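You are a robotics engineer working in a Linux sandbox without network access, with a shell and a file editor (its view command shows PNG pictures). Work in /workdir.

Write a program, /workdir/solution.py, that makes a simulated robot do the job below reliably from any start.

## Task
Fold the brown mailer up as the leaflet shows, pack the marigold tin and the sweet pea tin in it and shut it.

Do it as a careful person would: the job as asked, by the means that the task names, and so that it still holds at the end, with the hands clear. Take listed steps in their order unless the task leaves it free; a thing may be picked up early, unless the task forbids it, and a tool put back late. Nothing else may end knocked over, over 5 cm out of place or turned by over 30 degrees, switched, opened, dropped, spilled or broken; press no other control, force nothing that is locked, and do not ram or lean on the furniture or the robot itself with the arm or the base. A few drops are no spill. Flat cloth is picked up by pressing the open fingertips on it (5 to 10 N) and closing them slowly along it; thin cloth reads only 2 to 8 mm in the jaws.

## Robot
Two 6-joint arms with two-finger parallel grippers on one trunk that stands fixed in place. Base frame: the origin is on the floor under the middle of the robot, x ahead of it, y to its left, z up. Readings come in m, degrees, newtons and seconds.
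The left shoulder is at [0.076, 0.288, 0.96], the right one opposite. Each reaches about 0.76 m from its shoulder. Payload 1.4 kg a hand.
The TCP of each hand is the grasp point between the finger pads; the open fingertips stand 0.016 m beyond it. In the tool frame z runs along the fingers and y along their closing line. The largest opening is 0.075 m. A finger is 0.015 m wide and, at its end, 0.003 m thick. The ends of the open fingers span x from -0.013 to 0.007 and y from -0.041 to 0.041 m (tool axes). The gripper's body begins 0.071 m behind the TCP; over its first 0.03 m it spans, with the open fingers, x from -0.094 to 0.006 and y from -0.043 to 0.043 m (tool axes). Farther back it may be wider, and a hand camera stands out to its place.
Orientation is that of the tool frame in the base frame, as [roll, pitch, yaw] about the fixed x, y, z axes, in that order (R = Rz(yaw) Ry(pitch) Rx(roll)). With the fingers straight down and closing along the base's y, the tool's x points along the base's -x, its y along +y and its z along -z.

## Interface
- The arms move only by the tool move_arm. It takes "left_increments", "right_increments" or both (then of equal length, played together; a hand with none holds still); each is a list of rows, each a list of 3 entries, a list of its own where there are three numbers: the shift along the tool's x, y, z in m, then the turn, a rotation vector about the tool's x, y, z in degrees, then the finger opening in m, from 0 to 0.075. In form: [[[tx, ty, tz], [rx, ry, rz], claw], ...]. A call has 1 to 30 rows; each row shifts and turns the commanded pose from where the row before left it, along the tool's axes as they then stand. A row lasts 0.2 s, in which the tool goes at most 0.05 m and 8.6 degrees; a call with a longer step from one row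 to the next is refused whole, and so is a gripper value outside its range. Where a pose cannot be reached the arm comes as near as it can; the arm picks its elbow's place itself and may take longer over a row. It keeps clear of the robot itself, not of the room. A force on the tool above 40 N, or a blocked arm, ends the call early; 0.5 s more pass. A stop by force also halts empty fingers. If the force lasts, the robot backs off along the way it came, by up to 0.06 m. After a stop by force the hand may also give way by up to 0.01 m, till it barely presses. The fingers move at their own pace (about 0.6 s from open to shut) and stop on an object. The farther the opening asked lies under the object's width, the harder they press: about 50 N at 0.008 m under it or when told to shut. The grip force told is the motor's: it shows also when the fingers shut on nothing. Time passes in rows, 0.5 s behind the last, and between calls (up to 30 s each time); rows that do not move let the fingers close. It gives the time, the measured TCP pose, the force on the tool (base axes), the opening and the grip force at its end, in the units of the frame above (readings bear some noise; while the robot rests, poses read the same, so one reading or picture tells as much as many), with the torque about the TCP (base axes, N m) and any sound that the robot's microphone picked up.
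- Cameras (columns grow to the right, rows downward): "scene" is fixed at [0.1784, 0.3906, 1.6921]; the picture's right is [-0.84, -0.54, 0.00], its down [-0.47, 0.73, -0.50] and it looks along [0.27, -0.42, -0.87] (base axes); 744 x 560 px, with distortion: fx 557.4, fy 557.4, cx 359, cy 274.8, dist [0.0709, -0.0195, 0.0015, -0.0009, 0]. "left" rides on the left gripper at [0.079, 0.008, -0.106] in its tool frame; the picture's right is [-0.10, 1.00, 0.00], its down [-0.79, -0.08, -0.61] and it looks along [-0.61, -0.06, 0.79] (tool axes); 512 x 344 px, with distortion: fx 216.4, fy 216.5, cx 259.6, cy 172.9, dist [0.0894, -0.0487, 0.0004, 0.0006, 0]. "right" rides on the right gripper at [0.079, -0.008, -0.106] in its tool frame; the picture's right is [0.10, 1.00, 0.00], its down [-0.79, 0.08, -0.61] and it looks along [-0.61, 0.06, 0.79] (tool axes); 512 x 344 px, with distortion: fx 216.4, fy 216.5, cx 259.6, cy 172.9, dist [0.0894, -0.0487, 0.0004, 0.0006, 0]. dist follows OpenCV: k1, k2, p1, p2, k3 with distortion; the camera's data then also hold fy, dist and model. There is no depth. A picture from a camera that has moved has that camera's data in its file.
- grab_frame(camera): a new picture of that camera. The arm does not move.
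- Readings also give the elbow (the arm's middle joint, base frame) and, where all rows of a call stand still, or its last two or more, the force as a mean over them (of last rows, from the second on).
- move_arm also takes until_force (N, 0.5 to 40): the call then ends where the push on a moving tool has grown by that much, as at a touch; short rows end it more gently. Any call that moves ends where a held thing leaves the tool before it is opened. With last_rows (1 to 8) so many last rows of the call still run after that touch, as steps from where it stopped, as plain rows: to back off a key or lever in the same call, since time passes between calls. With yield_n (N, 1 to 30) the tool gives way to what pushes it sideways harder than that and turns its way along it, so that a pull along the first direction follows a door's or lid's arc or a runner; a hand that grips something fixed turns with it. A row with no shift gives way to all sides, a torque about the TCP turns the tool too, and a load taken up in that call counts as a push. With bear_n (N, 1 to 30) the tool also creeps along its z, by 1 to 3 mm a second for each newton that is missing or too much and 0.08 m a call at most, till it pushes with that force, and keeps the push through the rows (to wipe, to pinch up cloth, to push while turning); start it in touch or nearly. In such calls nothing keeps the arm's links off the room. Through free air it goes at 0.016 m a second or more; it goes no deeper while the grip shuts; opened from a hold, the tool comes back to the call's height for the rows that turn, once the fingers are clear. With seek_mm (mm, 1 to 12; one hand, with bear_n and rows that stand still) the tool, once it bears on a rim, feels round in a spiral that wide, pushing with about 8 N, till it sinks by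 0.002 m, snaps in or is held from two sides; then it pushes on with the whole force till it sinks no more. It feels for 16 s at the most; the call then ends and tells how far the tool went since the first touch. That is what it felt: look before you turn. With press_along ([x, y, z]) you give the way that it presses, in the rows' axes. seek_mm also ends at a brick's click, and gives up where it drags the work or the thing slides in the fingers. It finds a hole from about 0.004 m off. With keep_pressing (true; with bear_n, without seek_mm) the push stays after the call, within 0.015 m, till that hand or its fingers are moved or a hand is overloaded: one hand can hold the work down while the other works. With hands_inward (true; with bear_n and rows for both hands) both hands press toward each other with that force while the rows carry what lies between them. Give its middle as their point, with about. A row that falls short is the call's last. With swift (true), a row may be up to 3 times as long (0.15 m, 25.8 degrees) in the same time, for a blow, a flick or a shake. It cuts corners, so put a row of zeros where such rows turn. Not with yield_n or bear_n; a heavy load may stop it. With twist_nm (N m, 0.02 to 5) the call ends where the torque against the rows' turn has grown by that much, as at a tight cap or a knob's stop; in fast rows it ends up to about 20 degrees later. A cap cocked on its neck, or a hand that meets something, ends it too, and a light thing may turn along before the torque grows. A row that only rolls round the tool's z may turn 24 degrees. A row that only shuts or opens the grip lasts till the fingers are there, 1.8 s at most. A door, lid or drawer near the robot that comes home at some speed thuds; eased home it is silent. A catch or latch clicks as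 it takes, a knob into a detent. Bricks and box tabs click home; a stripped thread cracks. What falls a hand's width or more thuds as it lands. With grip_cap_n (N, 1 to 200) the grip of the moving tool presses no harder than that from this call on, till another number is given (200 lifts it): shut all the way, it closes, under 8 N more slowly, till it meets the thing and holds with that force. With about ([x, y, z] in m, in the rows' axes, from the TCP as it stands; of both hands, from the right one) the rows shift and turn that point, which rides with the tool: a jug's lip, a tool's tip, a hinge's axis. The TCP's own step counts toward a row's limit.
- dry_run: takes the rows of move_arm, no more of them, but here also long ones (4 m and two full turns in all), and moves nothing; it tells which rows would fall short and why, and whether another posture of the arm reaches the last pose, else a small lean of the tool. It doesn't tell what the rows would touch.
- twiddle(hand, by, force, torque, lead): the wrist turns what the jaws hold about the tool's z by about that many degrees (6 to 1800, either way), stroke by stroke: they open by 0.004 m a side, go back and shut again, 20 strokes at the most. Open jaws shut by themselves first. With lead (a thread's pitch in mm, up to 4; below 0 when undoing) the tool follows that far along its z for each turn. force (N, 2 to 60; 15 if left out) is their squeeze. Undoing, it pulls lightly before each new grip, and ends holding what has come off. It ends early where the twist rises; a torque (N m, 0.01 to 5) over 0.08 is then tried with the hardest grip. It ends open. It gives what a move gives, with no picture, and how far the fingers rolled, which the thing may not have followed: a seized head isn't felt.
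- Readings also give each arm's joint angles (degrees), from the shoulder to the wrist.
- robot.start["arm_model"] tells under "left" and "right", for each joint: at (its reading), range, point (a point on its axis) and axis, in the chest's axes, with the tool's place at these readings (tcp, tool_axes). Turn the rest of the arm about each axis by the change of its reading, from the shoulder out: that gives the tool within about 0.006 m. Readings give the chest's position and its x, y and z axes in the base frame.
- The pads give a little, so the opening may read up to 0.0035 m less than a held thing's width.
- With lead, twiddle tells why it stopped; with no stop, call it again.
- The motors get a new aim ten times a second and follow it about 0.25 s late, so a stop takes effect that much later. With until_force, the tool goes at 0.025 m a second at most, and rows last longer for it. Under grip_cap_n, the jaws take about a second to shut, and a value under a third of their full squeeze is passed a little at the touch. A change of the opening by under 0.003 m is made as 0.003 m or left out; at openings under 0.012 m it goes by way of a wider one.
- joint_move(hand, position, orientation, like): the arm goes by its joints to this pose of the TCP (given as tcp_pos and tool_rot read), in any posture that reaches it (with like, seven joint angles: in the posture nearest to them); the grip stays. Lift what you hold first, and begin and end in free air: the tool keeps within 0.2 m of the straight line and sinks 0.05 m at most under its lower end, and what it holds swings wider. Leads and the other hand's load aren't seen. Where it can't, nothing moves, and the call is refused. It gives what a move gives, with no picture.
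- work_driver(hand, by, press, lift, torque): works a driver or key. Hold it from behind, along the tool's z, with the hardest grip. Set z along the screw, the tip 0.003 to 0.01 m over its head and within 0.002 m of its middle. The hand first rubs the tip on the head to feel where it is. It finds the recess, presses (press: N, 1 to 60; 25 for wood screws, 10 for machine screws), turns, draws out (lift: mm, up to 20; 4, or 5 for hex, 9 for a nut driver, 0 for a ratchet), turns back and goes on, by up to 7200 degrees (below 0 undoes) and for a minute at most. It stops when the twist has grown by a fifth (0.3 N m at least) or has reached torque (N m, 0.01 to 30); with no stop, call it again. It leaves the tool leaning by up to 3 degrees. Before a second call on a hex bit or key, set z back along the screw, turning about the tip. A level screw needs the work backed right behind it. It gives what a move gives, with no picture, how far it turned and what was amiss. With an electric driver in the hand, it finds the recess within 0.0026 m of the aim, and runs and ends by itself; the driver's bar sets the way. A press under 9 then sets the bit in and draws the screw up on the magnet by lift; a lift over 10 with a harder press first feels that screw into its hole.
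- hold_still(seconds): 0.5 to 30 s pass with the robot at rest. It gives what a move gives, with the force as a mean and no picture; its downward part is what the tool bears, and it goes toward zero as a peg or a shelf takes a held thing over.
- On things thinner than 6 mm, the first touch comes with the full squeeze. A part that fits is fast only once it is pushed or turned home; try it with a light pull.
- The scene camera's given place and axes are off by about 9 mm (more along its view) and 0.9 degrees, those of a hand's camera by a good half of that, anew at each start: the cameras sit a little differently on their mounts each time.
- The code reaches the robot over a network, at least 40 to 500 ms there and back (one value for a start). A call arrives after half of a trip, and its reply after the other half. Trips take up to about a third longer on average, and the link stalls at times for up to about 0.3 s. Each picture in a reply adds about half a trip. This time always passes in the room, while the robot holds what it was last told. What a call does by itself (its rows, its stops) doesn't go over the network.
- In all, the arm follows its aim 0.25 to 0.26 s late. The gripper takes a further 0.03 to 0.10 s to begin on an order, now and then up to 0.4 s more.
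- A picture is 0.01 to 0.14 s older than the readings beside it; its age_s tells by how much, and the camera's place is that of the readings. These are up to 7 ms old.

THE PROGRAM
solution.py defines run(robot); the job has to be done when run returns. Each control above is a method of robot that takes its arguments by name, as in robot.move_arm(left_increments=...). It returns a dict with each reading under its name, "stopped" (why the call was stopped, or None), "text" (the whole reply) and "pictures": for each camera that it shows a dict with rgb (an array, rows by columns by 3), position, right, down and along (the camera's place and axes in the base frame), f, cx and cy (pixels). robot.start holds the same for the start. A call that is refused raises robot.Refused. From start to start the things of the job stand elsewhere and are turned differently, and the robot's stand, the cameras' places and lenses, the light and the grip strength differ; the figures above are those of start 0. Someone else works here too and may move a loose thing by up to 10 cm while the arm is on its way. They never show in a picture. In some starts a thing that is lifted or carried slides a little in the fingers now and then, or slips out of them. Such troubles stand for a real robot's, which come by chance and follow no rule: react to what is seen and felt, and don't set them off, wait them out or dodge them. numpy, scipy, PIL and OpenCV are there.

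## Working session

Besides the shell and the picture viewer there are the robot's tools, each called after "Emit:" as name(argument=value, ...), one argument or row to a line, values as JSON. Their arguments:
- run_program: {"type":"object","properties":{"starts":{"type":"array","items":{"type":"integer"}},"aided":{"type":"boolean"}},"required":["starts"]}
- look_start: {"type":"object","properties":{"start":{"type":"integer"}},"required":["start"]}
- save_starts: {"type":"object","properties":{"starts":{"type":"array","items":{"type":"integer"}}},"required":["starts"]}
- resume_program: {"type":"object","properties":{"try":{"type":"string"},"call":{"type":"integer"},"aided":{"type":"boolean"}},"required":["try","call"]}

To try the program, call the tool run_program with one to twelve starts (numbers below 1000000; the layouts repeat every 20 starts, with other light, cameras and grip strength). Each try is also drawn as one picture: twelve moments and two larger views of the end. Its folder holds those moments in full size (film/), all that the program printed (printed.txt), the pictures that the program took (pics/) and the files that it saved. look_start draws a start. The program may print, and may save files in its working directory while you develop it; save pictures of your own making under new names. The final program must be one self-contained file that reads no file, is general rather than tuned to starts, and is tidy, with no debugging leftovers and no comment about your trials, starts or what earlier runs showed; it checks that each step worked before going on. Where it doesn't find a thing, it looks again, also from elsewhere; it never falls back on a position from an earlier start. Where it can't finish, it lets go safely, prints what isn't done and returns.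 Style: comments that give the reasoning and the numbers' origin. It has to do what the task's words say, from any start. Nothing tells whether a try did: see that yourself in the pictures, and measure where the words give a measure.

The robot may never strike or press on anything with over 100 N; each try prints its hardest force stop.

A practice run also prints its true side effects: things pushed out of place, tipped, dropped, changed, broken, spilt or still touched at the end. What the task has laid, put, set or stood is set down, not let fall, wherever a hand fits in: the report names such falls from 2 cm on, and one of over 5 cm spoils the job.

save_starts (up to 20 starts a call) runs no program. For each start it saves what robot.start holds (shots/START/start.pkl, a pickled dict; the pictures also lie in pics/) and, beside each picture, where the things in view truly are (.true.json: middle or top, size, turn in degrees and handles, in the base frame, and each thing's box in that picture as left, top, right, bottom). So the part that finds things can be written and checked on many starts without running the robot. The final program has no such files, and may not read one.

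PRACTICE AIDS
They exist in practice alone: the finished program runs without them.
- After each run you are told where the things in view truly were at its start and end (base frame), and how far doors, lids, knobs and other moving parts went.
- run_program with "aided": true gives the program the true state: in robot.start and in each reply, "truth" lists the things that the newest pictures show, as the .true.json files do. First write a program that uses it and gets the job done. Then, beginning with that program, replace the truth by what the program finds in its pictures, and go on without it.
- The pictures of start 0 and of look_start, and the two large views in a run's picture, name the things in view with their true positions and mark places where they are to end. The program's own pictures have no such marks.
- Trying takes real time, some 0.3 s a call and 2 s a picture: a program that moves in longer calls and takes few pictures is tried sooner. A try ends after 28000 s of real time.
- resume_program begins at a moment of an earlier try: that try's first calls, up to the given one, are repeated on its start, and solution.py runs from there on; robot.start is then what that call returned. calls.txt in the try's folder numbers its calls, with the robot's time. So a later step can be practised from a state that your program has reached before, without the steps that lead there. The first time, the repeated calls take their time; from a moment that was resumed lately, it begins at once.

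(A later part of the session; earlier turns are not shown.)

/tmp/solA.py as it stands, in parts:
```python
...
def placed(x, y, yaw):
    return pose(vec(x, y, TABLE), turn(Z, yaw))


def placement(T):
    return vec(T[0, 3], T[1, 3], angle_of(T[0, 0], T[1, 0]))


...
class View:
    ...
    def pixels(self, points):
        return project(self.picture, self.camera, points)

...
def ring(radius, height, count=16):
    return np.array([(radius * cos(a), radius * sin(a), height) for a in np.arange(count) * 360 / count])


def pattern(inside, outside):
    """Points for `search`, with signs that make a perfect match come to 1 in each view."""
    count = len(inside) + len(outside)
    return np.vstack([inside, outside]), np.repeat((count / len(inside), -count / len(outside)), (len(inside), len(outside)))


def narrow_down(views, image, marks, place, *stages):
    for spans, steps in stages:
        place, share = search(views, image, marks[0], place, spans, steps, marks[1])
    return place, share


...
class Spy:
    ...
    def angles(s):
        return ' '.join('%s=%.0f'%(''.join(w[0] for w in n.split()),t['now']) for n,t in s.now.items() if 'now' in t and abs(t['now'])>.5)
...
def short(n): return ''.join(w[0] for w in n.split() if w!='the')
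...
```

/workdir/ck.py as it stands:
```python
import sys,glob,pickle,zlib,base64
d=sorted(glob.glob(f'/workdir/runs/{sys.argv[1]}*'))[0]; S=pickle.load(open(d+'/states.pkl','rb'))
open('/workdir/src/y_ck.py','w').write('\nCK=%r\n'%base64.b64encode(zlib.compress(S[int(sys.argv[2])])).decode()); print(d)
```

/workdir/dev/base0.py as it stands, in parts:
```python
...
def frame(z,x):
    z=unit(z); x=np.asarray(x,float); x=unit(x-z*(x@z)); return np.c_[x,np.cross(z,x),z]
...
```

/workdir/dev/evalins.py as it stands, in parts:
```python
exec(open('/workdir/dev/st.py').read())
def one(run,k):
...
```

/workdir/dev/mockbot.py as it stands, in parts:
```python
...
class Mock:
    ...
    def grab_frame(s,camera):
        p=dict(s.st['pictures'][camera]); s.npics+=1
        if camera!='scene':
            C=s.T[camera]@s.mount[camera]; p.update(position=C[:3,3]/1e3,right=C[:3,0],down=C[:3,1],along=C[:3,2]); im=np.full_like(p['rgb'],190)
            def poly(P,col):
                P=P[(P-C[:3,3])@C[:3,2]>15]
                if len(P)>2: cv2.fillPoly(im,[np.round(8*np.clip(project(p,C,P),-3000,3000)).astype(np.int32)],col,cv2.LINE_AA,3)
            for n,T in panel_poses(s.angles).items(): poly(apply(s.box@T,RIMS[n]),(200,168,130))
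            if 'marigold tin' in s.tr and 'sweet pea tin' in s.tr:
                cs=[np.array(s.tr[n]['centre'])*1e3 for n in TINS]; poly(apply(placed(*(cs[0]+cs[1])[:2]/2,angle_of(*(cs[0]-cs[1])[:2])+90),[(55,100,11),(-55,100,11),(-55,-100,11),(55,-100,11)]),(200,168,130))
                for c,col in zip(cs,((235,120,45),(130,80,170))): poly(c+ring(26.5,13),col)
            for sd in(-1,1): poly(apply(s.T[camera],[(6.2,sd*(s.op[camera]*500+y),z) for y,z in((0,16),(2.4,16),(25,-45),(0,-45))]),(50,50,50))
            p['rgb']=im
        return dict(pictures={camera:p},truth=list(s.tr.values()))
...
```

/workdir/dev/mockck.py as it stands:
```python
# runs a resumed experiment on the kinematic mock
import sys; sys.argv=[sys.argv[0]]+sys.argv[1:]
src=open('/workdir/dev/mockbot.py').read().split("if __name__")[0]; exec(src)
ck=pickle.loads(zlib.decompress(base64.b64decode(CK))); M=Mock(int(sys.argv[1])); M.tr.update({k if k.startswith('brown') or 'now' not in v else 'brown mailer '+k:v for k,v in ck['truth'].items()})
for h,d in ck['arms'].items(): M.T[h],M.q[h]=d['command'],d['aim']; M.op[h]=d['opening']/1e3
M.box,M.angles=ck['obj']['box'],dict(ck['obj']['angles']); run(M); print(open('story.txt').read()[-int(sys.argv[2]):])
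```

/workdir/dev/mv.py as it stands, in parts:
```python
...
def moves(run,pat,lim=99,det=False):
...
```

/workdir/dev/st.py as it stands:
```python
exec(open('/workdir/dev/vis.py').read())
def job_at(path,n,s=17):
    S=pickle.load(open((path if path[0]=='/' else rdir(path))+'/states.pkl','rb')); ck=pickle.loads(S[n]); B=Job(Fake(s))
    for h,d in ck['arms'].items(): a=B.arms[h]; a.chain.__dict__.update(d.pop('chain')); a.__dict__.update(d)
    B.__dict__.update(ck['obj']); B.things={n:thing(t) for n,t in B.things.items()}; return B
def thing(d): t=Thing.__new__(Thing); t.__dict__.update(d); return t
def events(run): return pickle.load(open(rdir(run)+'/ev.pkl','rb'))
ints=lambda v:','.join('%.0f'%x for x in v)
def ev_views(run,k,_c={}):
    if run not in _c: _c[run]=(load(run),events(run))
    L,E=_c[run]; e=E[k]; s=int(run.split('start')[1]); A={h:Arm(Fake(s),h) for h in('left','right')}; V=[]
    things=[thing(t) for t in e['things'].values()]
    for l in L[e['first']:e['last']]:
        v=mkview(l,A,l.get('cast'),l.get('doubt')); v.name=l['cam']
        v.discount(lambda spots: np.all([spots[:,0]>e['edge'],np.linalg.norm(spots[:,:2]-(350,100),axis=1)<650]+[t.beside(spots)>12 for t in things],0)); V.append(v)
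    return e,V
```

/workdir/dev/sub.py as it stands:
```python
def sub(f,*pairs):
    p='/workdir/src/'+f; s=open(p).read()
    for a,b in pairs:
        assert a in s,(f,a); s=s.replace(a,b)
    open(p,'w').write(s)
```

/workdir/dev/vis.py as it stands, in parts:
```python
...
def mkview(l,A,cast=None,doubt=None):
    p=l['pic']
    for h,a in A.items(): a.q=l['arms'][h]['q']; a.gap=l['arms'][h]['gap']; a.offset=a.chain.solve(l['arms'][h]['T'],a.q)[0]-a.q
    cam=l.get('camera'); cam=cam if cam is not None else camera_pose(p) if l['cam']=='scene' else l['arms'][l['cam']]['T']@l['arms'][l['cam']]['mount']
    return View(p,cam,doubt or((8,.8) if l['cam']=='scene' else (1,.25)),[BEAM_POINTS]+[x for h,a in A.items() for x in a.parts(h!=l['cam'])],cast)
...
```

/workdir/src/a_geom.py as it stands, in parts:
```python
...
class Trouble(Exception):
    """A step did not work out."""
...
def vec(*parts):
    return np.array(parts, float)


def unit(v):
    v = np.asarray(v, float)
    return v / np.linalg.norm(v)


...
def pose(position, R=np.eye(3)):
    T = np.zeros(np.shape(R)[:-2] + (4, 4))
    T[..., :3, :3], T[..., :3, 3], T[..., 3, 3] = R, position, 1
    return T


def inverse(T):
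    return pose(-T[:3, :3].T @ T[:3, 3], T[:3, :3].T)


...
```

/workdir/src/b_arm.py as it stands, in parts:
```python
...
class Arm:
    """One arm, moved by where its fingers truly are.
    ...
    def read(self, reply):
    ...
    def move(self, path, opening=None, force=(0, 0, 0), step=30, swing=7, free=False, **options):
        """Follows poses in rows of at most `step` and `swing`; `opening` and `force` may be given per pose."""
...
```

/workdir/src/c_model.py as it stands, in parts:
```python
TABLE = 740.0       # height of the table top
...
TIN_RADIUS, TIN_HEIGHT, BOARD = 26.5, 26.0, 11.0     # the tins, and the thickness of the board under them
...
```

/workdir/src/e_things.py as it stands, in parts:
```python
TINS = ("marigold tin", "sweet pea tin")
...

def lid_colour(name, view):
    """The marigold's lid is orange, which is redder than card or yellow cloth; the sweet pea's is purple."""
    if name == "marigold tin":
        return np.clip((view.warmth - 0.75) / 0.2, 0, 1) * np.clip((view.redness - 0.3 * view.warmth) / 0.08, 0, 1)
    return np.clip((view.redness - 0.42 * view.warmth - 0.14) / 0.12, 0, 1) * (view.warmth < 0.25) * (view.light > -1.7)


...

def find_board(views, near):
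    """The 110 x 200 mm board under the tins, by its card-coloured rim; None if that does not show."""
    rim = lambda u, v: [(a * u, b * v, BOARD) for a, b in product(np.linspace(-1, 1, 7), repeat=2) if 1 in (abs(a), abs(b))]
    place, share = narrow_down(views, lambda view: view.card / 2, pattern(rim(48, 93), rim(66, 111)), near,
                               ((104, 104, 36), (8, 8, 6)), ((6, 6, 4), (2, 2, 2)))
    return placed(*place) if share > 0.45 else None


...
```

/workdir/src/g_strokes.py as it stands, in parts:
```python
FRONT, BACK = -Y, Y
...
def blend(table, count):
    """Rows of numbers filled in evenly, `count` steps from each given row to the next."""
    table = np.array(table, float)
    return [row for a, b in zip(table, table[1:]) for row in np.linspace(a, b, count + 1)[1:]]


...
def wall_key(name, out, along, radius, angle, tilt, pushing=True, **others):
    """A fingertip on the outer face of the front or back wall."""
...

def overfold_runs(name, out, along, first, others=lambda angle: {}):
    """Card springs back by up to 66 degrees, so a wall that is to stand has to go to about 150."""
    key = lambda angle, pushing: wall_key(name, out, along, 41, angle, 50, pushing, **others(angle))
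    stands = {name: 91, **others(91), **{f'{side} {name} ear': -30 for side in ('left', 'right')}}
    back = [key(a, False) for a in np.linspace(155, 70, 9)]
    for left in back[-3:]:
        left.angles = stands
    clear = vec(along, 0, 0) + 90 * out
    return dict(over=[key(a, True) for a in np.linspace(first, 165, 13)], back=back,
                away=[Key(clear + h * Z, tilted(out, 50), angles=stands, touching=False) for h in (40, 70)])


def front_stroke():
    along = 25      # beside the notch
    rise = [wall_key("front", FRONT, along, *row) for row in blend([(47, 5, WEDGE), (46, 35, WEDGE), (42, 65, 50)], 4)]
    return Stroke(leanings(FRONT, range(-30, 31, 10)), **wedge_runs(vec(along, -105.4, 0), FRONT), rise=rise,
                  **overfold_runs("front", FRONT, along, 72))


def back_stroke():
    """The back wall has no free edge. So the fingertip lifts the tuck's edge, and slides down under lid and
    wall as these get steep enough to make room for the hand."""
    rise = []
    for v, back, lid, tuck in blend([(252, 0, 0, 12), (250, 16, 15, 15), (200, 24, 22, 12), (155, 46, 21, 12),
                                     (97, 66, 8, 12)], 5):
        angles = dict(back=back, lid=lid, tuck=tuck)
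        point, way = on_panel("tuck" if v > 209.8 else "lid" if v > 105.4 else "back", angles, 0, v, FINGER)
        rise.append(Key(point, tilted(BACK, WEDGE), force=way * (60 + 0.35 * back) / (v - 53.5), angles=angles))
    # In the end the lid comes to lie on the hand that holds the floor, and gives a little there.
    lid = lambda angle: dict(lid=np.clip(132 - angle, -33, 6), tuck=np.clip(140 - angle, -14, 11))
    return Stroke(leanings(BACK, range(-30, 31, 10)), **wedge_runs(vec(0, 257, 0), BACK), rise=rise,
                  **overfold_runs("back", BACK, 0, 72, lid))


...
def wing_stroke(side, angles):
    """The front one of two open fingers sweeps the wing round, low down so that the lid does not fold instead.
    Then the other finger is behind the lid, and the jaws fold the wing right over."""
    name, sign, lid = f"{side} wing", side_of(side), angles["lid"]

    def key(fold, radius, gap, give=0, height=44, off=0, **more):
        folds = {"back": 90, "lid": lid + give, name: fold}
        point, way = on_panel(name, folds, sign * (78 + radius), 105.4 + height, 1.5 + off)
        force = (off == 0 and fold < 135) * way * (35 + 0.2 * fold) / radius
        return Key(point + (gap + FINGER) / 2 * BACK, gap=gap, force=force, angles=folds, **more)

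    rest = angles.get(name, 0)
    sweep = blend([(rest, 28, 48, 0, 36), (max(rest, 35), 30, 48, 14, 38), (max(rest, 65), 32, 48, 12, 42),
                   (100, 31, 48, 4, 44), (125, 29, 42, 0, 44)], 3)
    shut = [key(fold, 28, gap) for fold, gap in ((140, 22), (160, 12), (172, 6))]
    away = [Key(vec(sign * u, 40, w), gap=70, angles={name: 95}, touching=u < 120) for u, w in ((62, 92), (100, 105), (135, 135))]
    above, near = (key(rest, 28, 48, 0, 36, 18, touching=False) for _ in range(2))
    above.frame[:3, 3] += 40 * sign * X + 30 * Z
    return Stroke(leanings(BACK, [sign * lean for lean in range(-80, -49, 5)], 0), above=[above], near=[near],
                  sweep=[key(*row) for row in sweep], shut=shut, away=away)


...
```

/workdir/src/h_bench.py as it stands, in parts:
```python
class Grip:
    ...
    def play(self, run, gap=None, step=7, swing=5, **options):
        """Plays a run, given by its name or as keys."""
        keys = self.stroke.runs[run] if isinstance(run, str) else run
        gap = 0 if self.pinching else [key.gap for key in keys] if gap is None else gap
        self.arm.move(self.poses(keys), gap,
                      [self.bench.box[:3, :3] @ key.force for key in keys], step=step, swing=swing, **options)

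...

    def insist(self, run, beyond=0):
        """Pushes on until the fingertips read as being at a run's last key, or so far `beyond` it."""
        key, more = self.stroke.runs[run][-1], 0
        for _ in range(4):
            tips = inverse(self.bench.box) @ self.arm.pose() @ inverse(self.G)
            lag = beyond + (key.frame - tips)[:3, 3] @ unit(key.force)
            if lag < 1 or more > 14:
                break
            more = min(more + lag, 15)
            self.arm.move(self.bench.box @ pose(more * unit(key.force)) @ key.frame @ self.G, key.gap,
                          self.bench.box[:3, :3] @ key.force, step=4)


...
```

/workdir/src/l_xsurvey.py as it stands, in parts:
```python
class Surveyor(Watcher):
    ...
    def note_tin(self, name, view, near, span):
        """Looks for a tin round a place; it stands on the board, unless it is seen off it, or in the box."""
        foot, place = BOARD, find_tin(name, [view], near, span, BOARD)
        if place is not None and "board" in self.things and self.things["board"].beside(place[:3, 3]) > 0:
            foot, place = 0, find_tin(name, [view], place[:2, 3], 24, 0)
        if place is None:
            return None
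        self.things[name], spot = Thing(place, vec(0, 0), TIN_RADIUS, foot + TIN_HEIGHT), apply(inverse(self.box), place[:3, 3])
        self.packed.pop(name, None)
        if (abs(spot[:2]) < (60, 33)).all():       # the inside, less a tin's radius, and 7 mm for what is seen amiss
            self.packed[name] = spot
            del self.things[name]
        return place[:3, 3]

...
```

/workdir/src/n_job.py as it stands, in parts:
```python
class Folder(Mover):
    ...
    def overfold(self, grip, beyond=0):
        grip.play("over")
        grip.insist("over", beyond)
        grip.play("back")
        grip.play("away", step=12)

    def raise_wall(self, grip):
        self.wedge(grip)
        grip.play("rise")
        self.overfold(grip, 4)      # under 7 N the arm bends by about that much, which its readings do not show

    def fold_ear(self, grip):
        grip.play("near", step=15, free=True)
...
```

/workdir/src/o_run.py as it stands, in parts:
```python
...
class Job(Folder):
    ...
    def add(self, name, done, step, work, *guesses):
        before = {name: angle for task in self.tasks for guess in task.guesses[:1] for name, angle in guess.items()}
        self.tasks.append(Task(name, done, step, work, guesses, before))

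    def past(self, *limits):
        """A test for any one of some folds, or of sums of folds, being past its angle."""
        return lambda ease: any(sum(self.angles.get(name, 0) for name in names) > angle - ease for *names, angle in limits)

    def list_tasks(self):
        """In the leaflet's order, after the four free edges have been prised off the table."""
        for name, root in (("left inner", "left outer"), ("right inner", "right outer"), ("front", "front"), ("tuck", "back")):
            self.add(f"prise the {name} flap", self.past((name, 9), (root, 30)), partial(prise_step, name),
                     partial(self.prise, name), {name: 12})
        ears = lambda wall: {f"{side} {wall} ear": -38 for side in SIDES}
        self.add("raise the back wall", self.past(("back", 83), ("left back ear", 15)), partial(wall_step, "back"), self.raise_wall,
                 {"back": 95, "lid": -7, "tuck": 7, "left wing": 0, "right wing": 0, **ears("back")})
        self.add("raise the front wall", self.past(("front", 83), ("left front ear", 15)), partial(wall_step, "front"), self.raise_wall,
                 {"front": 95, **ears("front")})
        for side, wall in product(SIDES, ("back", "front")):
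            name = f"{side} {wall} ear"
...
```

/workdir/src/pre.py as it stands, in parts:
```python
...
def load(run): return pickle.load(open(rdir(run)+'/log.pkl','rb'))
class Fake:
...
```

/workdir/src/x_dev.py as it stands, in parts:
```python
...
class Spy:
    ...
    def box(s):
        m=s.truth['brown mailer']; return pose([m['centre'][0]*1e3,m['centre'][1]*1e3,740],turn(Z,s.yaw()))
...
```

```bash
cd /workdir; cat > /tmp/j2.py <<'EOF'
exec(open('/workdir/dev/st.py').read())
import glob,sys
old=find_tin; oldc=lid_colour
def cols(name, view):
    if name == "marigold tin":
        return [np.clip((view.warmth - level) / 0.17, 0, 1) * np.clip((view.redness - 0.28 * view.warmth) / 0.07, 0, 1) for level in (0.4, 0.57, 0.76)]
    return [oldc(name,view)]
def new(name, views, near, span, foot):
    top=foot+TIN_HEIGHT
    P=np.vstack([ring(23,top-2),ring(38,top-4),ring(5,top,4)]); w=np.repeat((1/16,-1/16,-.6/4),(16,16,4))*36
    place,share,im=max(((*narrow_down(views, lambda view: im, (P,w), (*near, 0), ((span, span, 0), (4, 4, 1))),im) for im in cols(name,views[0])),key=itemgetter(1))
    marks = pattern(ring(24, top - 4, 40), ring(29, top - 4, 40))
    return narrow_down(views, lambda view: im, marks, place, ((5, 5, 0), (0.5, 0.5, 1)))[0],share
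out=[]
for r in sys.argv[2:]:
    s=int(r.split('start')[1].split('_')[0]); L=load(r); A={h:Arm(Fake(s),h) for h in('left','right')}
    for k,l in list(enumerate(L))[25:40]+list(enumerate(L))[-60::4]*(len(L)>150):
        t=l['truth']
        if 'camera' not in l: continue
        v=mkview(l,A,l.get('cast'),l.get('doubt'))
        for name in TINS:
            c=1000*np.array(t[name]['centre']); foot=BOARD*(c[2]>TABLE+19)
            if c[2]>TABLE+30: continue
            o=old(name,[v],(400,0),480,foot); p,sh=new(name,[v],(400,0),480,foot)
            out.append((r,k,l['cam'],name[0],name in l['fresh'],None if o is None else o[:2,3]-c[:2],p[:2]-c[:2],sh,foot))
pickle.dump(out,open(sys.argv[1],'wb'))
EOF
export OMP_NUM_THREADS=1; python3 /tmp/j2.py /tmp/ja.pkl 080_start6 080_start0 080_start12 080_start17 & python3 /tmp/j2.py /tmp/jb.pkl 080_start2 080_start9 080_start19 079_start17; wait
cat > /tmp/j3.py <<'EOF'
import pickle,numpy as np
O=pickle.load(open('/tmp/ja.pkl','rb'))+pickle.load(open('/tmp/jb.pkl','rb')); n=np.linalg.norm
for t in 'ms':
    o=[x for x in O if x[3]==t]
    print(t,len(o),'old hit',sum(x[5] is not None and n(x[5])<30 for x in o),'false',sum(x[5] is not None and n(x[5])>=30 for x in o))
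    print(' true',np.round(sorted(x[7] for x in o if n(x[6])<30)[:14],2),sum(n(x[6])<30 for x in o),'false',[(round(float(x[7]),2),round(n(x[6]))) for x in sorted((x for x in o if n(x[6])>=30),key=lambda x:x[7])[-8:]])
print([(x[0][4:],x[1],round(n(x[5])),round(n(x[6]))) for x in O if x[5] is not None and n(x[5]-x[6])>3 and n(x[5])<25 and x[7]>.3])
print([(x[1],x[2][0],round(float(x[7]),2),round(n(x[6]))) for x in O if x[0]=='080_start6' and x[3]=='m'])
EOF
python3 /tmp/j3.py; cat src/e_flat.py | sed -n 1,22p
```

```text
m 178 old hit 74 false 8
 true [0.31 0.31 0.32 0.32 0.36 0.36 0.37 0.37 0.38 0.39 0.42 0.44 0.47 0.47] 87 false [(0.38, 350), (0.38, 156), (0.47, 38), (0.47, 76), (0.47, 51), (0.49, 52), (0.5, 33), (0.57, 31)]
s 177 old hit 89 false 4
 true [0.13 0.16 0.18 0.21 0.32 0.37 0.37 0.38 0.38 0.38 0.44 0.44 0.46 0.48] 94 false [(0.01, 386), (0.06, 38), (0.15, 57), (0.19, 34), (0.3, 33), (0.59, 45), (0.61, 62), (0.64, 38)]
[('start6', 30, 8, 10), ('start6', 33, 13, 10), ('start0', 28, 8, 9), ('start0', 32, 8, 9), ('start0', 36, 8, 9), ('start0', 225, 4, 2), ('start0', 229, 7, 11), ('start0', 237, 9, 8), ('start0', 241, 8, 7), ('start12', 27, 0, 3), ('start12', 38, 16, 1), ('start17', 26, 16, 20), ('start17', 238, 24, 19), ('start17', 242, 13, 9), ('start17', 250, 16, 8), ('start2', 37, 17, 20), ('start9', 27, 7, 13), ('start9', 28, 4, 23), ('start9', 31, 7, 12), ('start9', 36, 7, 13), ('start9', 134, 7, 13), ('start9', 142, 8, 13), ('start9', 146, 8, 13), ('start9', 166, 3, 18), ('start17', 26, 16, 19), ('start17', 35, 10, 10), ('start17', 38, 21, 13), ('start17', 150, 11, 20), ('start17', 154, 16, 16)]
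[(25, 's', 0.82, 12), (26, 's', 0.84, 9), (27, 'r', 0.73, 11), (28, 'r', 0.9, 13), (29, 'r', 0.12, 403), (30, 'l', 0.76, 10), (31, 'r', 0.8, 12), (32, 'l', 0.12, 640), (33, 'r', 0.97, 10), (34, 'r', 0.7, 12), (35, 'r', 0.17, 531), (36, 'l', 0.47, 11), (37, 'l', 0.18, 405)]
def fingertip_marks(gap):
    """The fingertips' corners that stand highest in the hand camera's picture, in the tool's frame."""
    return np.array([[6.2, side * (gap / 2 + 1.2), 16] for side in (-1, 1)])


def find_fingertip(picture, near):
    """The top of the dark finger that reaches up to about this pixel, or None."""
    grey = picture["rgb"].astype(np.float32).mean(2)
    x, y = np.round(near).astype(int)
    patch = cv2.resize(grey[y - 16:y + 26, x - 16:x + 16], None, fx=4, fy=4, interpolation=cv2.INTER_CUBIC)
    dark, light = np.percentile(patch[-24:], 12), np.median(patch[:24])
    labels = cv2.connectedComponents((patch < (dark + light) / 2).astype(np.uint8))[1]
    if light < 1.4 * dark or not labels[-1].any():
        return None
    finger = labels == np.bincount(labels[-1][labels[-1] > 0]).argmax()
    top = np.argmax(finger.sum(1) >= 6)
    if top == 0:
        return None
    return vec(x - 16 + (np.nonzero(finger[top:top + 6])[1].mean() + 0.5) / 4 - 0.5, y - 16 + top / 4 - 0.5)


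def calibrate(shots, touches, box):
```

```bash
cd /workdir; cat > /tmp/j4.py <<'EOF'
exec(open('/tmp/j2.py').read().split('out=[]')[0])
ims=[]
for r,k in(('080_start9',28),('080_start9',166),('079_start17',150),('080_start12',38)):
    s=int(r.split('start')[1]); l=load(r)[k]; A={h:Arm(Fake(s),h) for h in('left','right')}; v=mkview(l,A,l.get('cast'),l.get('doubt')); name=TINS[0]
    c=1000*np.array(l['truth'][name]['centre']); foot=BOARD*(c[2]>TABLE+19); o=old(name,[v],(400,0),480,foot)[:3,3]; p=new(name,[v],(400,0),480,foot)[0]
    m=v.pixels(vec(*p[:2],TABLE+35)); K=5; M=np.array([[K,0,150-K*m[0]],[0,K,150-K*m[1]]]); im=cv2.warpAffine(l['pic']['rgb'],M,(300,300),flags=cv2.INTER_CUBIC)
    for q,col in((o,(0,0,255)),(p,(0,255,0))):
        for px in v.pixels(ring(26.5,TABLE+foot+26,30)+vec(*q[:2],0)): cv2.circle(im,tuple((K*(px-m)+150).astype(int)),1,col,-1)
    ims.append(im)
cv2.imwrite('/tmp/a.png',np.hstack(ims)[...,::-1])
EOF
python3 /tmp/j4.py
```

```text
(no output)
```

View /tmp/a.png

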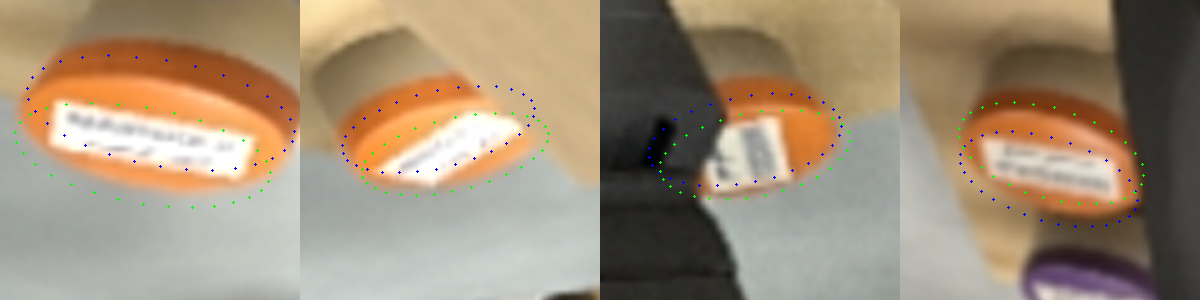

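```bash
cd /workdir; cat > /tmp/e3.py <<'EOF'
exec(open('/workdir/dev/sub.py').read())
s=open('/workdir/src/e_things.py').read(); a=s.index('def lid_colour'); b=s.index('def find_board')
s=s[:a]+'''def lid_colours(name, view):
    """Pictures that are 1 on a tin's lid. The sweet pea's is purple. The marigold's is orange: redder than yellow cloth,
    and warmer than card, though by how much depends on the exposure."""
    if name == "marigold tin":
        red = np.clip((view.redness - 0.28 * view.warmth) / 0.07, 0, 1)
        return [red * np.clip((view.warmth - level) / 0.17, 0, 1) for level in (0.4, 0.57, 0.76)]
    return [np.clip((view.redness - 0.42 * view.warmth - 0.14) / 0.12, 0, 1) * (view.warmth < 0.25) * (view.light > -1.7)]


def find_tin(name, view, near, span, foot):
    """A lid shows as a ring of colour round its white label. Returns the tin's place, or None."""
    top, found = foot + TIN_HEIGHT, []
    rough = np.vstack([ring(23, top - 2), ring(38, top - 4), ring(5, top, 4)]), np.repeat((2.25, -2.25, -5.4), (16, 16, 4))
    fine = pattern(ring(24, top - 4, 40), ring(29, top - 4, 40))
    for colour in lid_colours(name, view):
        place, share = narrow_down([view], lambda view: colour, rough, (*near, 0), ((span, span, 0), (4, 4, 1)))
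        found.append((share, narrow_down([view], lambda view: colour, fine, place, ((5, 5, 0), (0.5, 0.5, 1)))[0]))
    share, place = max(found, key=itemgetter(0))
    return placed(*place) if share > 0.3 else None


'''+s[b:]
open('/workdir/src/e_things.py','w').write(s)
sub('l_xsurvey.py',('find_tin(name, [view], near','find_tin(name, view, near'),('find_tin(name, [view], place','find_tin(name, view, place'))
EOF
python3 /tmp/e3.py; grep -n "lid_colour\b" src/*.py dev/*.py; cat runs/080_start19*/story.txt | cut -c1-260 | head -24
```

```text
survey 77 460,233,-92 edge 341 l 975,212,0 mt 547,-178,0 spt 550,-86,0 b 548,-136,178 scene 4
77 plif ;l 0 ;1 0.96 li=12 |
103 prif ;l 6 ;3 0.97 ri=13 |
129 pff ;to 475,240,165 ;l 0 ;6 0.96 | slid20 ;l 6 ;8 0.96 f=10 |
173 ptf ;to 525,240,150 ;l 0 ;11 0.97 | slid48 ;to 525,240,150 ;l 0 ;14 0.97 | slid87 ;l 18 ;16 0.97 t=13 |
240 rbw ;to 475,240,165 ;l 0 ;19 0.91 | slid32 ;r 20 ;22 0.67* b=17 l=90 t=-12 | l-15 t+48 rw+10 HELP
291 ptf ;l 6 ;aim 23 0.56/10 12 ;24 0.88 |
317 ptf ;l 6 ;aim 25 0.59/12 9 ;26 0.88 |
341 ptf ;to 525,240,150 ;l 6 ;aim 27 0.58/10 9 ;28 0.88 |
365 ptf ;to 525,240,150 ;l 6 ;aim 29 0.23/39 0 ;30 0.88 |
388 ptf ;to 525,240,150 ;l 6 ;aim 31 0.60/13 10 ;32 0.88 |
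408 ptf ;to 525,240,150 ;l 6 ;aim 33 0.63/15 10 ;34 0.87 |
434 ptf ;to 525,240,150 ;l 6 ;36 0.88 |
STOP 8 attempts to prise the tuck flap have failed
```

```bash
cd /workdir; cat dev/mv.py; sed -n '/^2[4-9][0-9]/p' runs/080_start19*/calls.txt | cut -c1-60 | head -3; ls runs/080_start19*/film | head -20; for s in 0 2 9 12 17; do grep -h "rbw" runs/080_start$s/story.txt | cut -c1-200; done
```

```text
exec(open('/workdir/dev/st.py').read())
import re
def moves(run,pat,lim=99,det=False):
    s=int(run.split('start')[1]); M=movs(run); E=events(run)
    for l in open(rdir(run)+'/story.txt').read().split('\n'):
        if not re.match(r'\d+ '+pat,l): continue
        n0=int(l.split()[0]); B=job_at(run,n0,s); S=sorted(pickle.load(open(rdir(run)+'/states.pkl','rb'))); n1=min([k for k in S if k>n0]+[1e9])
        ev=[e for e in E if n0<e['n']<n1]; aims=[e for e in ev if e['kind']=='aim']
        if not aims: continue
        e=aims[-1]; ins=ev[-1]; box=e['got'][0]; o=[]
        m=[m for m in M if m['n']<e['n']][-1]
        for h,a in B.arms.items():
            a.refused=[]; a.read(m['r']); T=inverse(box)@a.pose(); o.append('%s %s z%s'%(h[0],ints(apply(T,16*Z)),ints(10*T[:3,2])))
        print(run[4:],n0,l.split()[1],'err',ints(placement(inverse(box)@e['true'][0])),'moved',ints(placement(inverse(e['true'][0])@ins['true'][0])),*o)
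        if det:
          for m in M:
            if e['n']<m['n']<ins['n']:
                o=[]
                for h,a in B.arms.items():
                    a.read(m['r']); T=inverse(box)@a.pose(); A=inverse(box)@a.chain.forward(m['aim'][h]+a.offset)
                    o.append('%s %s off %s F %s g%.0f'%(h[0],ints(apply(T,16*Z)),ints(apply(T,16*Z)-apply(A,16*Z)),ints(box[:3,:3].T@a.force),a.gap))
                print('   ',m['n'],m['hand'][0][0] if m['hand'] else '',' | '.join(o))
if __name__=='__main__':
  for s in(0,9,17): moves(f'080_start{s}','f..ei')
  moves('080_start17','flfei',det=True) if 0 else None
240 590.5 s grab_frame
241 600.0 s move_arm
242 600.1 s grab_frame
00_0s.png
01_54s.png
02_112s.png
03_170s.png
04_252s.png
05_380s.png
06_538s.png
07_683s.png
08_799s.png
09_891s.png
10_992s.png
11_1096s.png
215 rbw ;to 375,60,15 ;l 0 ;16 0.89 | slid65 ;l 10 ;19 0.88 b=93 l=-9 lbe=-41 rbe=-41 |
235 rbw ;to 350,150,15 ;l 0 ;18 0.97 | slid54 ;l 10 ;21 0.90 b=93 l=-10 lbe=-42 rbe=-42 |
209 rbw ;to 350,90,15 ;l 0~5 ;15 0.90 | ;to 350,90,15 ;l 0~5 ;18 0.92 | slid69 ;l 20~5 ;21 0.90 b=89 l=-10 lbe=-38 rbe=-38 |
274 rbw ;l 10 ;23 0.89 b=90 l=-8 t=12 lbe=-39 rbe=-39 |
188 rbw ;to 375,30,0 ;l 0 ;13 0.93 | slid41 ;to 375,30,0 ;l 0 ;16 0.92 | slid42 ;to 375,30,0 ;l 0 ;19 0.91 | slid22 ;l 10 ;22 0.84 b=89 l=-8 lbe=-38 rbe=-38 |
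```

```bash
cd /workdir; python3 - <<'EOF'
exec(open('/workdir/dev/mv.py').read().split("if __name__")[0])
moves('080_start19','rbw',det=True); moves('080_start12','rbw',det=True)
st=back_stroke()
for k in st.runs['rise'][::2]+st.runs['over'][:3]: print(ints(k.frame[:3,3]),{a:round(b) for a,b in k.angles.items()},end=' | ')
E=events('080_start19'); e=E[22]; print(e['true'][1], placement(inverse(E[21]['got'][0])@e['true'][0]))
EOF
```

```text
start19 240 rbw err -2,1,1 moved -0,-4,-0 l -3,-41,-0 z-2,8,-6 r 66,803,208 z-0,0,-10
    267 r l -3,-41,-0 off -2,-5,-4 F -0,2,9 g0 | r 2,267,4 off 2,1,-1 F 4,3,5 g0
    268 r l -3,-41,-0 off -2,-5,-4 F 1,1,10 g0 | r 1,267,5 off 0,0,-0 F -1,0,-1 g0
    269 r l -3,-41,-0 off -2,-5,-4 F 1,1,9 g0 | r -0,256,6 off -1,1,1 F 3,3,1 g0
    270 r l -3,-42,-0 off -2,-5,-4 F 1,0,10 g0 | r -3,159,100 off -4,83,59 F 3,6,4 g0
    271 r l -3,-42,-0 off -2,-5,-4 F 2,-0,9 g0 | r -4,72,54 off -4,-4,13 F 2,6,2 g0
    272 r l -3,-43,-1 off -2,-7,-4 F 1,-0,9 g0 | r 2,12,26 off 1,-5,10 F 3,8,11 g0
    273 r l -3,-45,-0 off -2,-9,-4 F 0,-1,10 g0 | r 2,7,15 off 1,-7,10 F 2,5,9 g0
    274 r l -3,-45,-0 off -2,-8,-4 F 1,-1,9 g0 | r -3,68,46 off -4,-5,6 F -3,-4,-1 g0
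    275 r l -3,-45,-0 off -2,-8,-4 F -0,-1,9 g0 | r -1,92,71 off -2,-1,-1 F -1,-1,-3 g0
    276 l l 1,-36,9 off 1,-0,-3 F -5,-4,-5 g0 | r -1,92,71 off -2,-0,-1 F -1,-1,-2 g0
start12 274 rbw err 2,2,0 moved -2,-4,-1 l -123,448,202 z0,0,-10 r 36,-32,1 z-0,8,-6
    281 l l 0,267,6 off 0,1,1 F -1,2,0 g0 | r 36,-32,1 off -1,0,-3 F 0,0,10 g0
    282 l l -1,266,5 off -1,-0,0 F 0,1,1 g0 | r 35,-32,1 off -2,1,-3 F 1,0,8 g0
    283 l l -1,266,4 off -1,-1,0 F -2,-2,1 g0 | r 36,-32,1 off -1,1,-3 F -0,0,10 g0
    284 l l 2,268,7 off 2,2,2 F 3,3,-0 g0 | r 36,-32,1 off -1,1,-3 F 1,1,10 g0
    285 l l 1,268,5 off 1,2,0 F -3,-4,2 g0 | r 36,-32,1 off -1,0,-3 F -0,-0,11 g0
    286 l l -0,256,5 off -0,2,0 F 2,4,-1 g0 | r 36,-32,1 off -1,1,-3 F -0,1,10 g0
    287 l l -0,150,90 off 0,74,49 F 2,4,-1 g0 | r 36,-32,1 off -1,0,-3 F 0,1,10 g0
    288 l l 1,76,48 off 1,0,7 F -0,5,3 g0 | r 36,-32,1 off -1,0,-3 F 0,0,10 g0
    289 l l -1,21,20 off -0,4,4 F -2,7,14 g0 | r 36,-32,1 off -1,0,-3 F -0,0,10 g0
    290 l l -0,18,14 off 0,3,6 F -0,7,14 g0 | r 36,-32,1 off -1,0,-3 F 1,-0,10 g0
    291 l l -1,18,13 off -0,4,7 F -0,8,16 g0 | r 36,-32,1 off -1,0,-3 F 0,-0,10 g0
    292 l l -1,18,12 off -0,4,8 F -2,9,17 g0 | r 36,-32,1 off -1,0,-3 F -1,0,11 g0
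    293 l l -4,71,37 off -4,-1,-3 F -2,-2,1 g0 | r 36,-32,1 off -1,0,-3 F -0,0,9 g0
    294 l l -2,91,70 off -2,-1,-1 F 0,1,-3 g0 | r 36,-32,1 off -1,0,-3 F -0,-0,10 g0
    295 r l -2,91,71 off -1,-1,-1 F 0,0,-3 g0 | r 33,-37,9 off -2,-1,-3 F -1,0,-2 g0
0,250,26 {'back': 3, 'lid': 3, 'tuck': 13} | 0,240,62 {'back': 10, 'lid': 9, 'tuck': 14} | 0,223,96 {'back': 16, 'lid': 15, 'tuck': 15} | 0,201,94 {'back': 19, 'lid': 18, 'tuck': 14} | 0,181,90 {'back': 22, 'lid': 21, 'tuck': 13} | 0,156,89 {'back': 28, 'lid': 22, 'tuck': 12} | 0,133,88 {'back': 37, 'lid': 21, 'tuck': 12} | 0,112,83 {'back': 46, 'lid': 21, 'tuck': 12} | 0,96,66 {'back': 54, 'lid': 16, 'tuck': 12} | 0,82,49 {'back': 62, 'lid': 11, 'tuck': 12} | 0,69,39 {'back': 72, 'lid': 6, 'tuck': 11} | 0,64,41 {'back': 80, 'lid': 6, 'tuck': 11} | 0,58,42 {'back': 88, 'lid': 6, 'tuck': 11} | {'front': 9.5, 'back': 16.8, 'lid': 90.3, 'tuck': -12.3, 'left outer': 0.0, 'left top': -0.0, 'left inner': 12.3, 'left wing': -1.4, 'left front ear': 0.0, 'left back ear': 0.0, 'right outer': 0.0, 'right top': 0.2, 'right inner': 12.8, 'right wing': -1.4, 'right front ear': 0.0, 'right back ear': 0.1} [-2.1 -3.6  1.1]
```

```bash
cd /workdir; cat > /tmp/e4.py <<'EOF'
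exec(open('/workdir/dev/sub.py').read())
sub('g_strokes.py',
('def overfold_runs(name, out, along, first, others=lambda angle: {}):','def overfold_runs(name, out, along, radius, others=lambda angle: {}):'),
('wall_key(name, out, along, 41, angle, 50, pushing, **others(angle))','wall_key(name, out, along, np.interp(angle, (72, 125), (radius, 41)), angle, 50, pushing,\n                                          **others(angle))'),
('np.linspace(first, 165, 13)','np.linspace(72, 165, 13)'),
('overfold_runs("front", FRONT, along, 72)','overfold_runs("front", FRONT, along, 40)'),
('overfold_runs("back", BACK, 0, 72, lid)','overfold_runs("back", BACK, 0, 35, lid)'),
('(97, 66, 8, 12)','(89, 66, 8, 12)'))
sub('h_bench.py',
('''    def insist(self, run, beyond=0):
        """Pushes on until the fingertips read as being at a run's last key, or so far `beyond` it."""
        key, more = self.stroke.runs[run][-1], 0
        for _ in range(4):
            tips = inverse(self.bench.box) @ self.arm.pose() @ inverse(self.G)
            lag = beyond + (key.frame - tips)[:3, 3] @ unit(key.force)
            if lag < 1 or more > 14:
                break
            more = min(more + lag, 15)
            self.arm.move(self.bench.box @ pose(more * unit(key.force)) @ key.frame @ self.G, key.gap,
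                          self.bench.box[:3, :3] @ key.force, step=4)
''','''    def insist(self, run, beyond=0, way=None):
        """Pushes on, along the force or another `way`, until the fingertips read as being at a run's last key,
        or so far `beyond` it. Returns by how much they still fall short."""
        key, more = self.stroke.runs[run][-1], 0
        way = unit(key.force) if way is None else way
        lag = lambda: beyond + (key.frame - inverse(self.bench.box) @ self.arm.pose() @ inverse(self.G))[:3, 3] @ way
        for _ in range(4):
            if lag() < 1 or more > 14:
                break
            more = min(more + lag(), 15)
            self.arm.move(self.bench.box @ pose(more * way) @ key.frame @ self.G, key.gap,
                          self.bench.box[:3, :3] @ key.force, step=4)
        return lag()
'''))
sub('n_job.py',('''        grip.play("rise")
        self.overfold(grip, 4) ''','''        grip.play("rise")
        if grip.insist("rise", -5, -Z) > 9:      # higher up, the fingertip would fold the lid instead
            raise Trouble("the fingertip does not slide down the wall")
        self.overfold(grip, 4) '''))
sub('o_run.py',('''        for name, root in (("left inner", "left outer"), ("right inner", "right outer"), ("front", "front"), ("tuck", "back")):
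            self.add(f"prise the {name} flap", self.past((name, 9), (root, 30)),''','''        for name, *roots in (("left inner", "left outer"), ("right inner", "right outer"), ("front", "front"), ("tuck", "back", "lid")):
            self.add(f"prise the {name} flap", self.past((name, 9), (*roots, 25)),'''))
EOF
python3 /tmp/e4.py; grep -h " f[lr]w " runs/08*/story.txt runs/079*/story.txt | cut -c1-220; grep -l " f[lr]w " runs/08*/story.txt runs/079*/story.txt
```

```text
866 flw ;l 60 ;96 0.76 b=92 l=-1 lw=28 | slid36
891 flw ;to 350,0,-105 ;l 0 ;98 0.77 | ;l 50 ;101 0.80 lw=99 |
934 frw ;to 375,0,-90 ;l 0~5 ;103 0.78 | ;r 55~5 ;106 0.77 rw=98 |
923 flw ;l 50 ;103 0.78 l=-1 lw=98 |
946 frw ;r 60~5 ;106 0.76 b=91 l=5 rw=35 | slid12
973 frw ;to 375,30,-75 ;l 0~5 ;108 0.78 | ;r 50~5 ;111 0.80 rw=98 |
runs/080_start0/story.txt
runs/080_start17/story.txt
```

```bash
cd /workdir; python3 - <<'EOF'
exec(open('/workdir/dev/mv.py').read().split("if __name__")[0])
moves('080_start0','flw',det=True); moves('080_start17','frw',det=True)
st=wing_stroke('left',{'lid':-5})
for k in st.runs['near']+st.runs['sweep'][::2]+st.runs['shut']: print(ints(k.frame[:3,3]),'g%.0f'%k.gap,[round(b) for a,b in k.angles.items()][1:],end=' | ')
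EOF
```

```text
start0 866 flw err -1,1,-0 moved -0,-9,12 l -472,-117,197 z-0,-0,-10 r 0,-3,5 z-0,5,-8
    874 l l -107,108,86 off -0,1,-2 F -3,7,-4 g48 | r 0,-3,5 off -1,-3,-1 F -1,0,10 g0
    875 l l -107,108,87 off -0,1,-1 F -2,5,-2 g48 | r 0,-3,5 off -1,-3,-1 F 1,-0,10 g0
    876 l l -106,107,88 off 0,-0,1 F -0,1,-1 g48 | r 0,-3,5 off -1,-3,-1 F 1,0,10 g0
    877 l l -73,70,107 off -9,9,1 F -4,-4,1 g42 | r 4,-4,5 off 3,-4,-1 F -2,1,10 g0
    878 l l -51,62,100 off -0,-0,-1 F 0,-5,2 g5 | r 4,-4,5 off 3,-4,-2 F -0,1,10 g0
    879 l l -50,61,101 off 1,-0,-1 F -0,-3,1 g0 | r 4,-4,5 off 3,-4,-2 F -0,-0,11 g0
    880  l -51,62,101 off 1,-0,-1 F 0,-3,0 g0 | r 4,-4,5 off 3,-4,-2 F 0,0,11 g0
    881 l l -66,62,106 off -3,22,9 F 0,9,-1 g69 | r 2,-14,5 off 1,-14,-1 F -1,-3,11 g0
    882 l l -135,41,139 off 1,1,-1 F 1,0,-2 g70 | r -0,-16,5 off -1,-16,-2 F -1,-2,12 g0
    883 r l -135,41,139 off 1,1,-1 F 0,1,-2 g70 | r 3,-8,9 off 3,-7,-6 F 0,-2,-2 g0
start0 891 flw err -2,1,-0 moved 4,-1,1 l -492,-179,194 z0,-0,-10 r 5,-1,3 z-5,3,-8
    915 l l -113,81,93 off -0,-1,-1 F -2,5,-2 g48 | r 5,-1,3 off 4,-2,-3 F -3,0,8 g0
    916 l l -113,82,92 off -0,-0,-1 F -3,8,-2 g48 | r 5,-1,3 off 4,-2,-3 F -1,1,9 g0
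    917 l l -113,80,92 off 0,-2,-2 F 2,-4,2 g48 | r 5,-1,3 off 4,-2,-3 F -2,1,8 g0
    918 l l -113,83,94 off -1,1,1 F 0,-2,-0 g48 | r 5,-1,3 off 4,-2,-3 F -2,0,9 g0
    919 l l -113,81,93 off -0,-2,-0 F 0,-1,1 g48 | r 5,-1,3 off 4,-2,-3 F -2,1,8 g0
    920 l l -64,52,101 off 0,3,1 F -0,-4,0 g42 | r 5,-1,3 off 4,-2,-3 F -2,0,8 g0
    921 l l -56,52,100 off -4,2,-0 F -2,-4,1 g6 | r 5,-1,3 off 4,-2,-3 F -2,1,8 g0
    922 l l -55,52,100 off -4,2,-0 F -2,-4,2 g4 | r 6,-1,3 off 5,-2,-3 F -2,1,8 g0
    923  l -55,52,100 off -4,2,-0 F -3,-4,1 g4 | r 6,-1,3 off 5,-2,-3 F -3,1,10 g0
    924 l l -63,39,94 off -0,-1,-2 F -0,6,-3 g70 | r 6,-1,3 off 5,-2,-3 F -2,1,10 g0
    925 l l -137,43,139 off -2,3,-0 F 0,0,-2 g70 | r 6,-1,3 off 5,-2,-3 F -1,1,10 g0
    926 r l -137,44,139 off -2,4,-0 F 0,1,-2 g70 | r 7,-3,9 off 5,-2,-6 F 0,-1,-4 g0
start17 946 frw err -1,-1,-0 moved -0,-4,-3 l -5,-1,4 z4,4,-8 r 552,-158,197 z-0,-0,-10
    953 r l -5,-1,4 off -3,-2,-2 F 1,1,8 g0 | r 107,102,93 off 0,1,1 F 1,-0,2 g48
    954 r l -5,-1,4 off -3,-2,-2 F 1,1,9 g0 | r 107,98,86 off 1,-3,-6 F 1,6,-1 g48
    955 r l -5,-1,4 off -3,-2,-2 F 2,0,10 g0 | r 105,100,93 off -1,-1,1 F 0,-8,-1 g48
    956 r l -5,-1,4 off -3,-2,-2 F 1,0,9 g0 | r 107,102,93 off 1,1,0 F 0,-3,1 g48
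    957 r l -5,-1,4 off -3,-2,-2 F 1,1,8 g0 | r 106,99,91 off 0,-2,-2 F 0,-12,1 g48
    958 r l -6,-1,4 off -4,-2,-2 F 2,-0,9 g0 | r 77,68,103 off 13,15,1 F 6,-6,1 g42
    959 r l -6,-1,4 off -4,-2,-2 F 1,-0,10 g0 | r 55,56,104 off 4,3,2 F 2,-4,1 g5
    960 r l -6,-1,4 off -4,-2,-2 F 0,1,10 g0 | r 55,55,104 off 4,2,2 F 1,-5,0 g0
    961  l -6,-1,4 off -4,-2,-2 F 1,1,10 g0 | r 55,55,104 off 4,2,2 F 2,-5,1 g0
    962 r l -6,-3,4 off -4,-3,-2 F 1,1,8 g0 | r 61,67,111 off -2,27,15 F -3,3,-1 g70
    963 r l -5,-4,4 off -3,-4,-2 F 1,1,8 g0 | r 137,38,138 off 1,-2,-2 F -1,2,-2 g70
    964 l l -2,0,13 off -1,1,-0 F 1,1,-4 g0 | r 137,38,138 off 1,-2,-2 F -1,-0,-2 g70
start17 973 frw err -0,2,-0 moved -3,-2,-1 l -2,3,3 z4,4,-8 r 526,-221,203 z0,0,-10
    996 r l -1,2,4 off -3,-1,-2 F 2,1,9 g0 | r 114,75,90 off 1,-0,-3 F 3,8,-1 g48
    997 r l -1,2,4 off -3,-1,-2 F 0,1,8 g0 | r 114,73,88 off 1,-2,-5 F 2,4,-1 g48
    998 r l -1,2,4 off -3,-1,-2 F 2,1,9 g0 | r 112,75,91 off -1,0,-1 F 2,2,-4 g48
    999 r l -1,2,4 off -3,-1,-2 F 1,1,8 g0 | r 115,73,93 off 2,-2,0 F 2,7,-2 g48
    1000 r l -1,2,4 off -3,-1,-2 F 2,1,8 g0 | r 113,75,93 off 0,-0,0 F -0,-6,2 g48
    1001 r l -1,2,4 off -3,-1,-2 F 1,2,8 g0 | r 63,48,100 off -1,2,2 F 0,-4,2 g42
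    1002 r l -2,2,4 off -3,-1,-2 F 0,1,9 g0 | r 57,48,99 off 6,1,-1 F 2,-4,1 g6
    1003 r l -2,1,4 off -3,-2,-2 F 0,-0,9 g0 | r 57,48,99 off 6,1,-1 F 1,-4,-0 g4
    1004  l -2,1,4 off -3,-2,-2 F 1,1,10 g0 | r 57,48,99 off 6,1,-1 F 3,-4,0 g4
    1005 r l -2,1,4 off -3,-2,-2 F 2,1,10 g0 | r 62,39,97 off -0,-1,0 F -1,2,-2 g70
    1006 r l -2,1,4 off -3,-2,-2 F -0,0,9 g0 | r 134,40,141 off -2,-0,2 F 0,4,-2 g70
    1007 l l -3,-3,11 off -3,-2,-3 F 4,2,-4 g0 | r 134,40,141 off -2,0,2 F -1,1,-3 g70
-106,102,87 g48 [-5, 0] | -107,75,89 g48 [0, 12] | -104,58,88 g48 [9, 35] | -98,49,90 g48 [8, 55] | -88,45,93 g48 [4, 77] | -75,48,97 g48 [-1, 100] | -67,52,98 g44 [-4, 117] | -58,50,98 g22 [-5, 140] | -52,53,98 g12 [-5, 160] | -51,55,97 g6 [-5, 172] | 
```

```bash
cd /workdir; cat > /tmp/e5.py <<'EOF'
exec(open('/workdir/dev/sub.py').read())
sub('g_strokes.py',
('''    sweep = blend([(rest, 28, 48, 0, 36), (max(rest, 35), 30, 48, 14, 38), (max(rest, 65), 32, 48, 12, 42),
                   (100, 31, 48, 4, 44), (125, 29, 42, 0, 44)], 3)
''','''    give = np.interp(rest, (0, 35), (24, 14))      # the lid yields by some 25 degrees before a fresh crease does
    sweep = blend([(rest, 28, 48, 0, 36), (max(rest, 35), 31, 50, give, 40), (max(rest, 65), 32, 52, give - 2, 45),
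                   (100, 31, 52, give / 3, 46), (125, 29, 44, 0, 44)], 3)
'''))
EOF
python3 /tmp/e5.py; python3 ck.py 080_start17 354; ./mk.sh y_ck.py z1.py; cd /tmp; time python3 /workdir/dev/mockck.py 17 1500
```

```text
/workdir/runs/080_start17
DONE 664 calls, cpu 106 again: {} help 0

354 flfei ;to 375,60,-120 ;l 0 ;l 0
374 frbei ;to 400,60,-105 ;l 0 ;r 5
394 frfei ;to 350,150,105 ;l 0 ;to 350,150,105 ;l 0 ;l 0
421 sbw ;to 375,60,-105 ;l 0 ;l 48
436 rlf ;to 375,60,-105 ;l 0 ;l 18
458 rlfi ;l 24
478 rrf ;to 350,120,-75 ;l 0 ;r 18
499 rrfi ;to 425,30,-90 ;l 0 ;r 18
524 flw ;to 375,60,90 ;l 0 ;to 375,60,90 ;l 0 ;r 70
554 frw ;to 350,60,75 ;l 0~5 ;l 50~5
576 bt ;r 40
591 pmt ;r 0 ;tin 388,-279
610 pspt ;to 375,60,135 ;l 0 ;r 0 ;tin 446,-275 ;tin 446,-272
639 ll ;l 20
646 sl ;l 10
DONE

real	1m33.909s
user	1m46.606s
sys	0m0.530s
```

Emit:
resume_program(
  try="080_start17",
  call=354,
  aided=true,
)

```text
start 17: the program ran to its end; ended at 2478 s after 578 calls; force stops 0; side effects: none; picture: runs/086_start17/film.png
truly, at the start (base frame, m): brown mailer middle [0.356, 0.076, 0.741], turned -77.0 degrees; marigold tin middle [0.4, -0.254, 0.764], turned -82.0 degrees; brown mailer inside top [0.36, 0.076, 0.742], turned -77.0 degrees; sweet pea tin middle [0.49, -0.235, 0.764], turned -74.0 degrees; brown mailer front wall middle [0.279, 0.058, 0.741], turned to 0.0 degrees (shut 90.0, open 0.0); brown mailer left front ear middle [0.256, 0.162, 0.741], turned to -0.0 degrees (shut 90.0, open 0.0); brown mailer left outer wall middle [0.331, 0.185, 0.741], turned to -0.0 degrees (shut 90.0, open 0.0); brown mailer left wall top middle [0.324, 0.212, 0.741], turned to 0.0 degrees (shut 90.0, open 0.0); brown mailer back wall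 middle [0.434, 0.094, 0.741], turned to -0.0 degrees (shut 90.0, open 0.0); brown mailer left back ear middle [0.408, 0.197, 0.741], turned to 0.0 degrees (shut 90.0, open 0.0); brown mailer right front ear middle [0.304, -0.046, 0.741], turned to -0.0 degrees (shut 90.0, open 0.0); brown mailer right outer wall middle [0.381, -0.034, 0.741], turned to -0.0 degrees (shut 90.0, open 0.0); brown mailer left inner wall middle [0.318, 0.239, 0.741], turned to 0.0 degrees (shut 90.0, open 0.0); seed tin board middle [0.445, -0.244, 0.745], turned -78.0 degrees; brown mailer right wall top middle [0.388, -0.061, 0.741], turned to 0.0 degrees (shut 90.0, open 0.0); brown mailer right back ear middle [0.456, -0.011, 0.741], turned to 0.0 degrees (shut 90.0, open 0.0)
truly, at the end (base frame, m): seed tin board middle [0.445, -0.244, 0.745], turned -78.0 degrees
truly, parts that move: brown mailer front wall turns from 90 (shut) to 0 (open) degrees: 0 at the start, 0 to 90.7 on the way, 89.2 at the end; brown mailer left front ear turns from 90 (shut) to 0 (open) degrees: -0 at the start, -37.3 to 163.1 on the way, 89.5 at the end; brown mailer left outer wall turns from 90 (shut) to 0 (open) degrees: -0 at the start, -0 to 90.5 on the way, 89.5 at the end; brown mailer left wall top turns from 90 (shut) to 0 (open) degrees: 0 at the start, 0 to 102.9 on the way, 89.5 at the end; brown mailer back wall turns from 90 (shut) to 0 (open) degrees: -0 at the start, -0 to 92.1 on the way, 91.3 at the end; brown mailer left back ear turns from 90 (shut) to 0 (open) degrees: 0 at the start, 0 to 91.7 on the way, 89.5 at the end; brown mailer right front ear turns from 90 (shut) to 0 (open) degrees: -0 at the start, -37.3 to 153.7 on the way, 89.5 at the end; brown mailer right outer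 wall turns from 90 (shut) to 0 (open) degrees: -0 at the start, -0 to 90.5 on the way, 89.5 at the end
DONE 932 calls, cpu 188 again: {'sbw': 2} help 1
```

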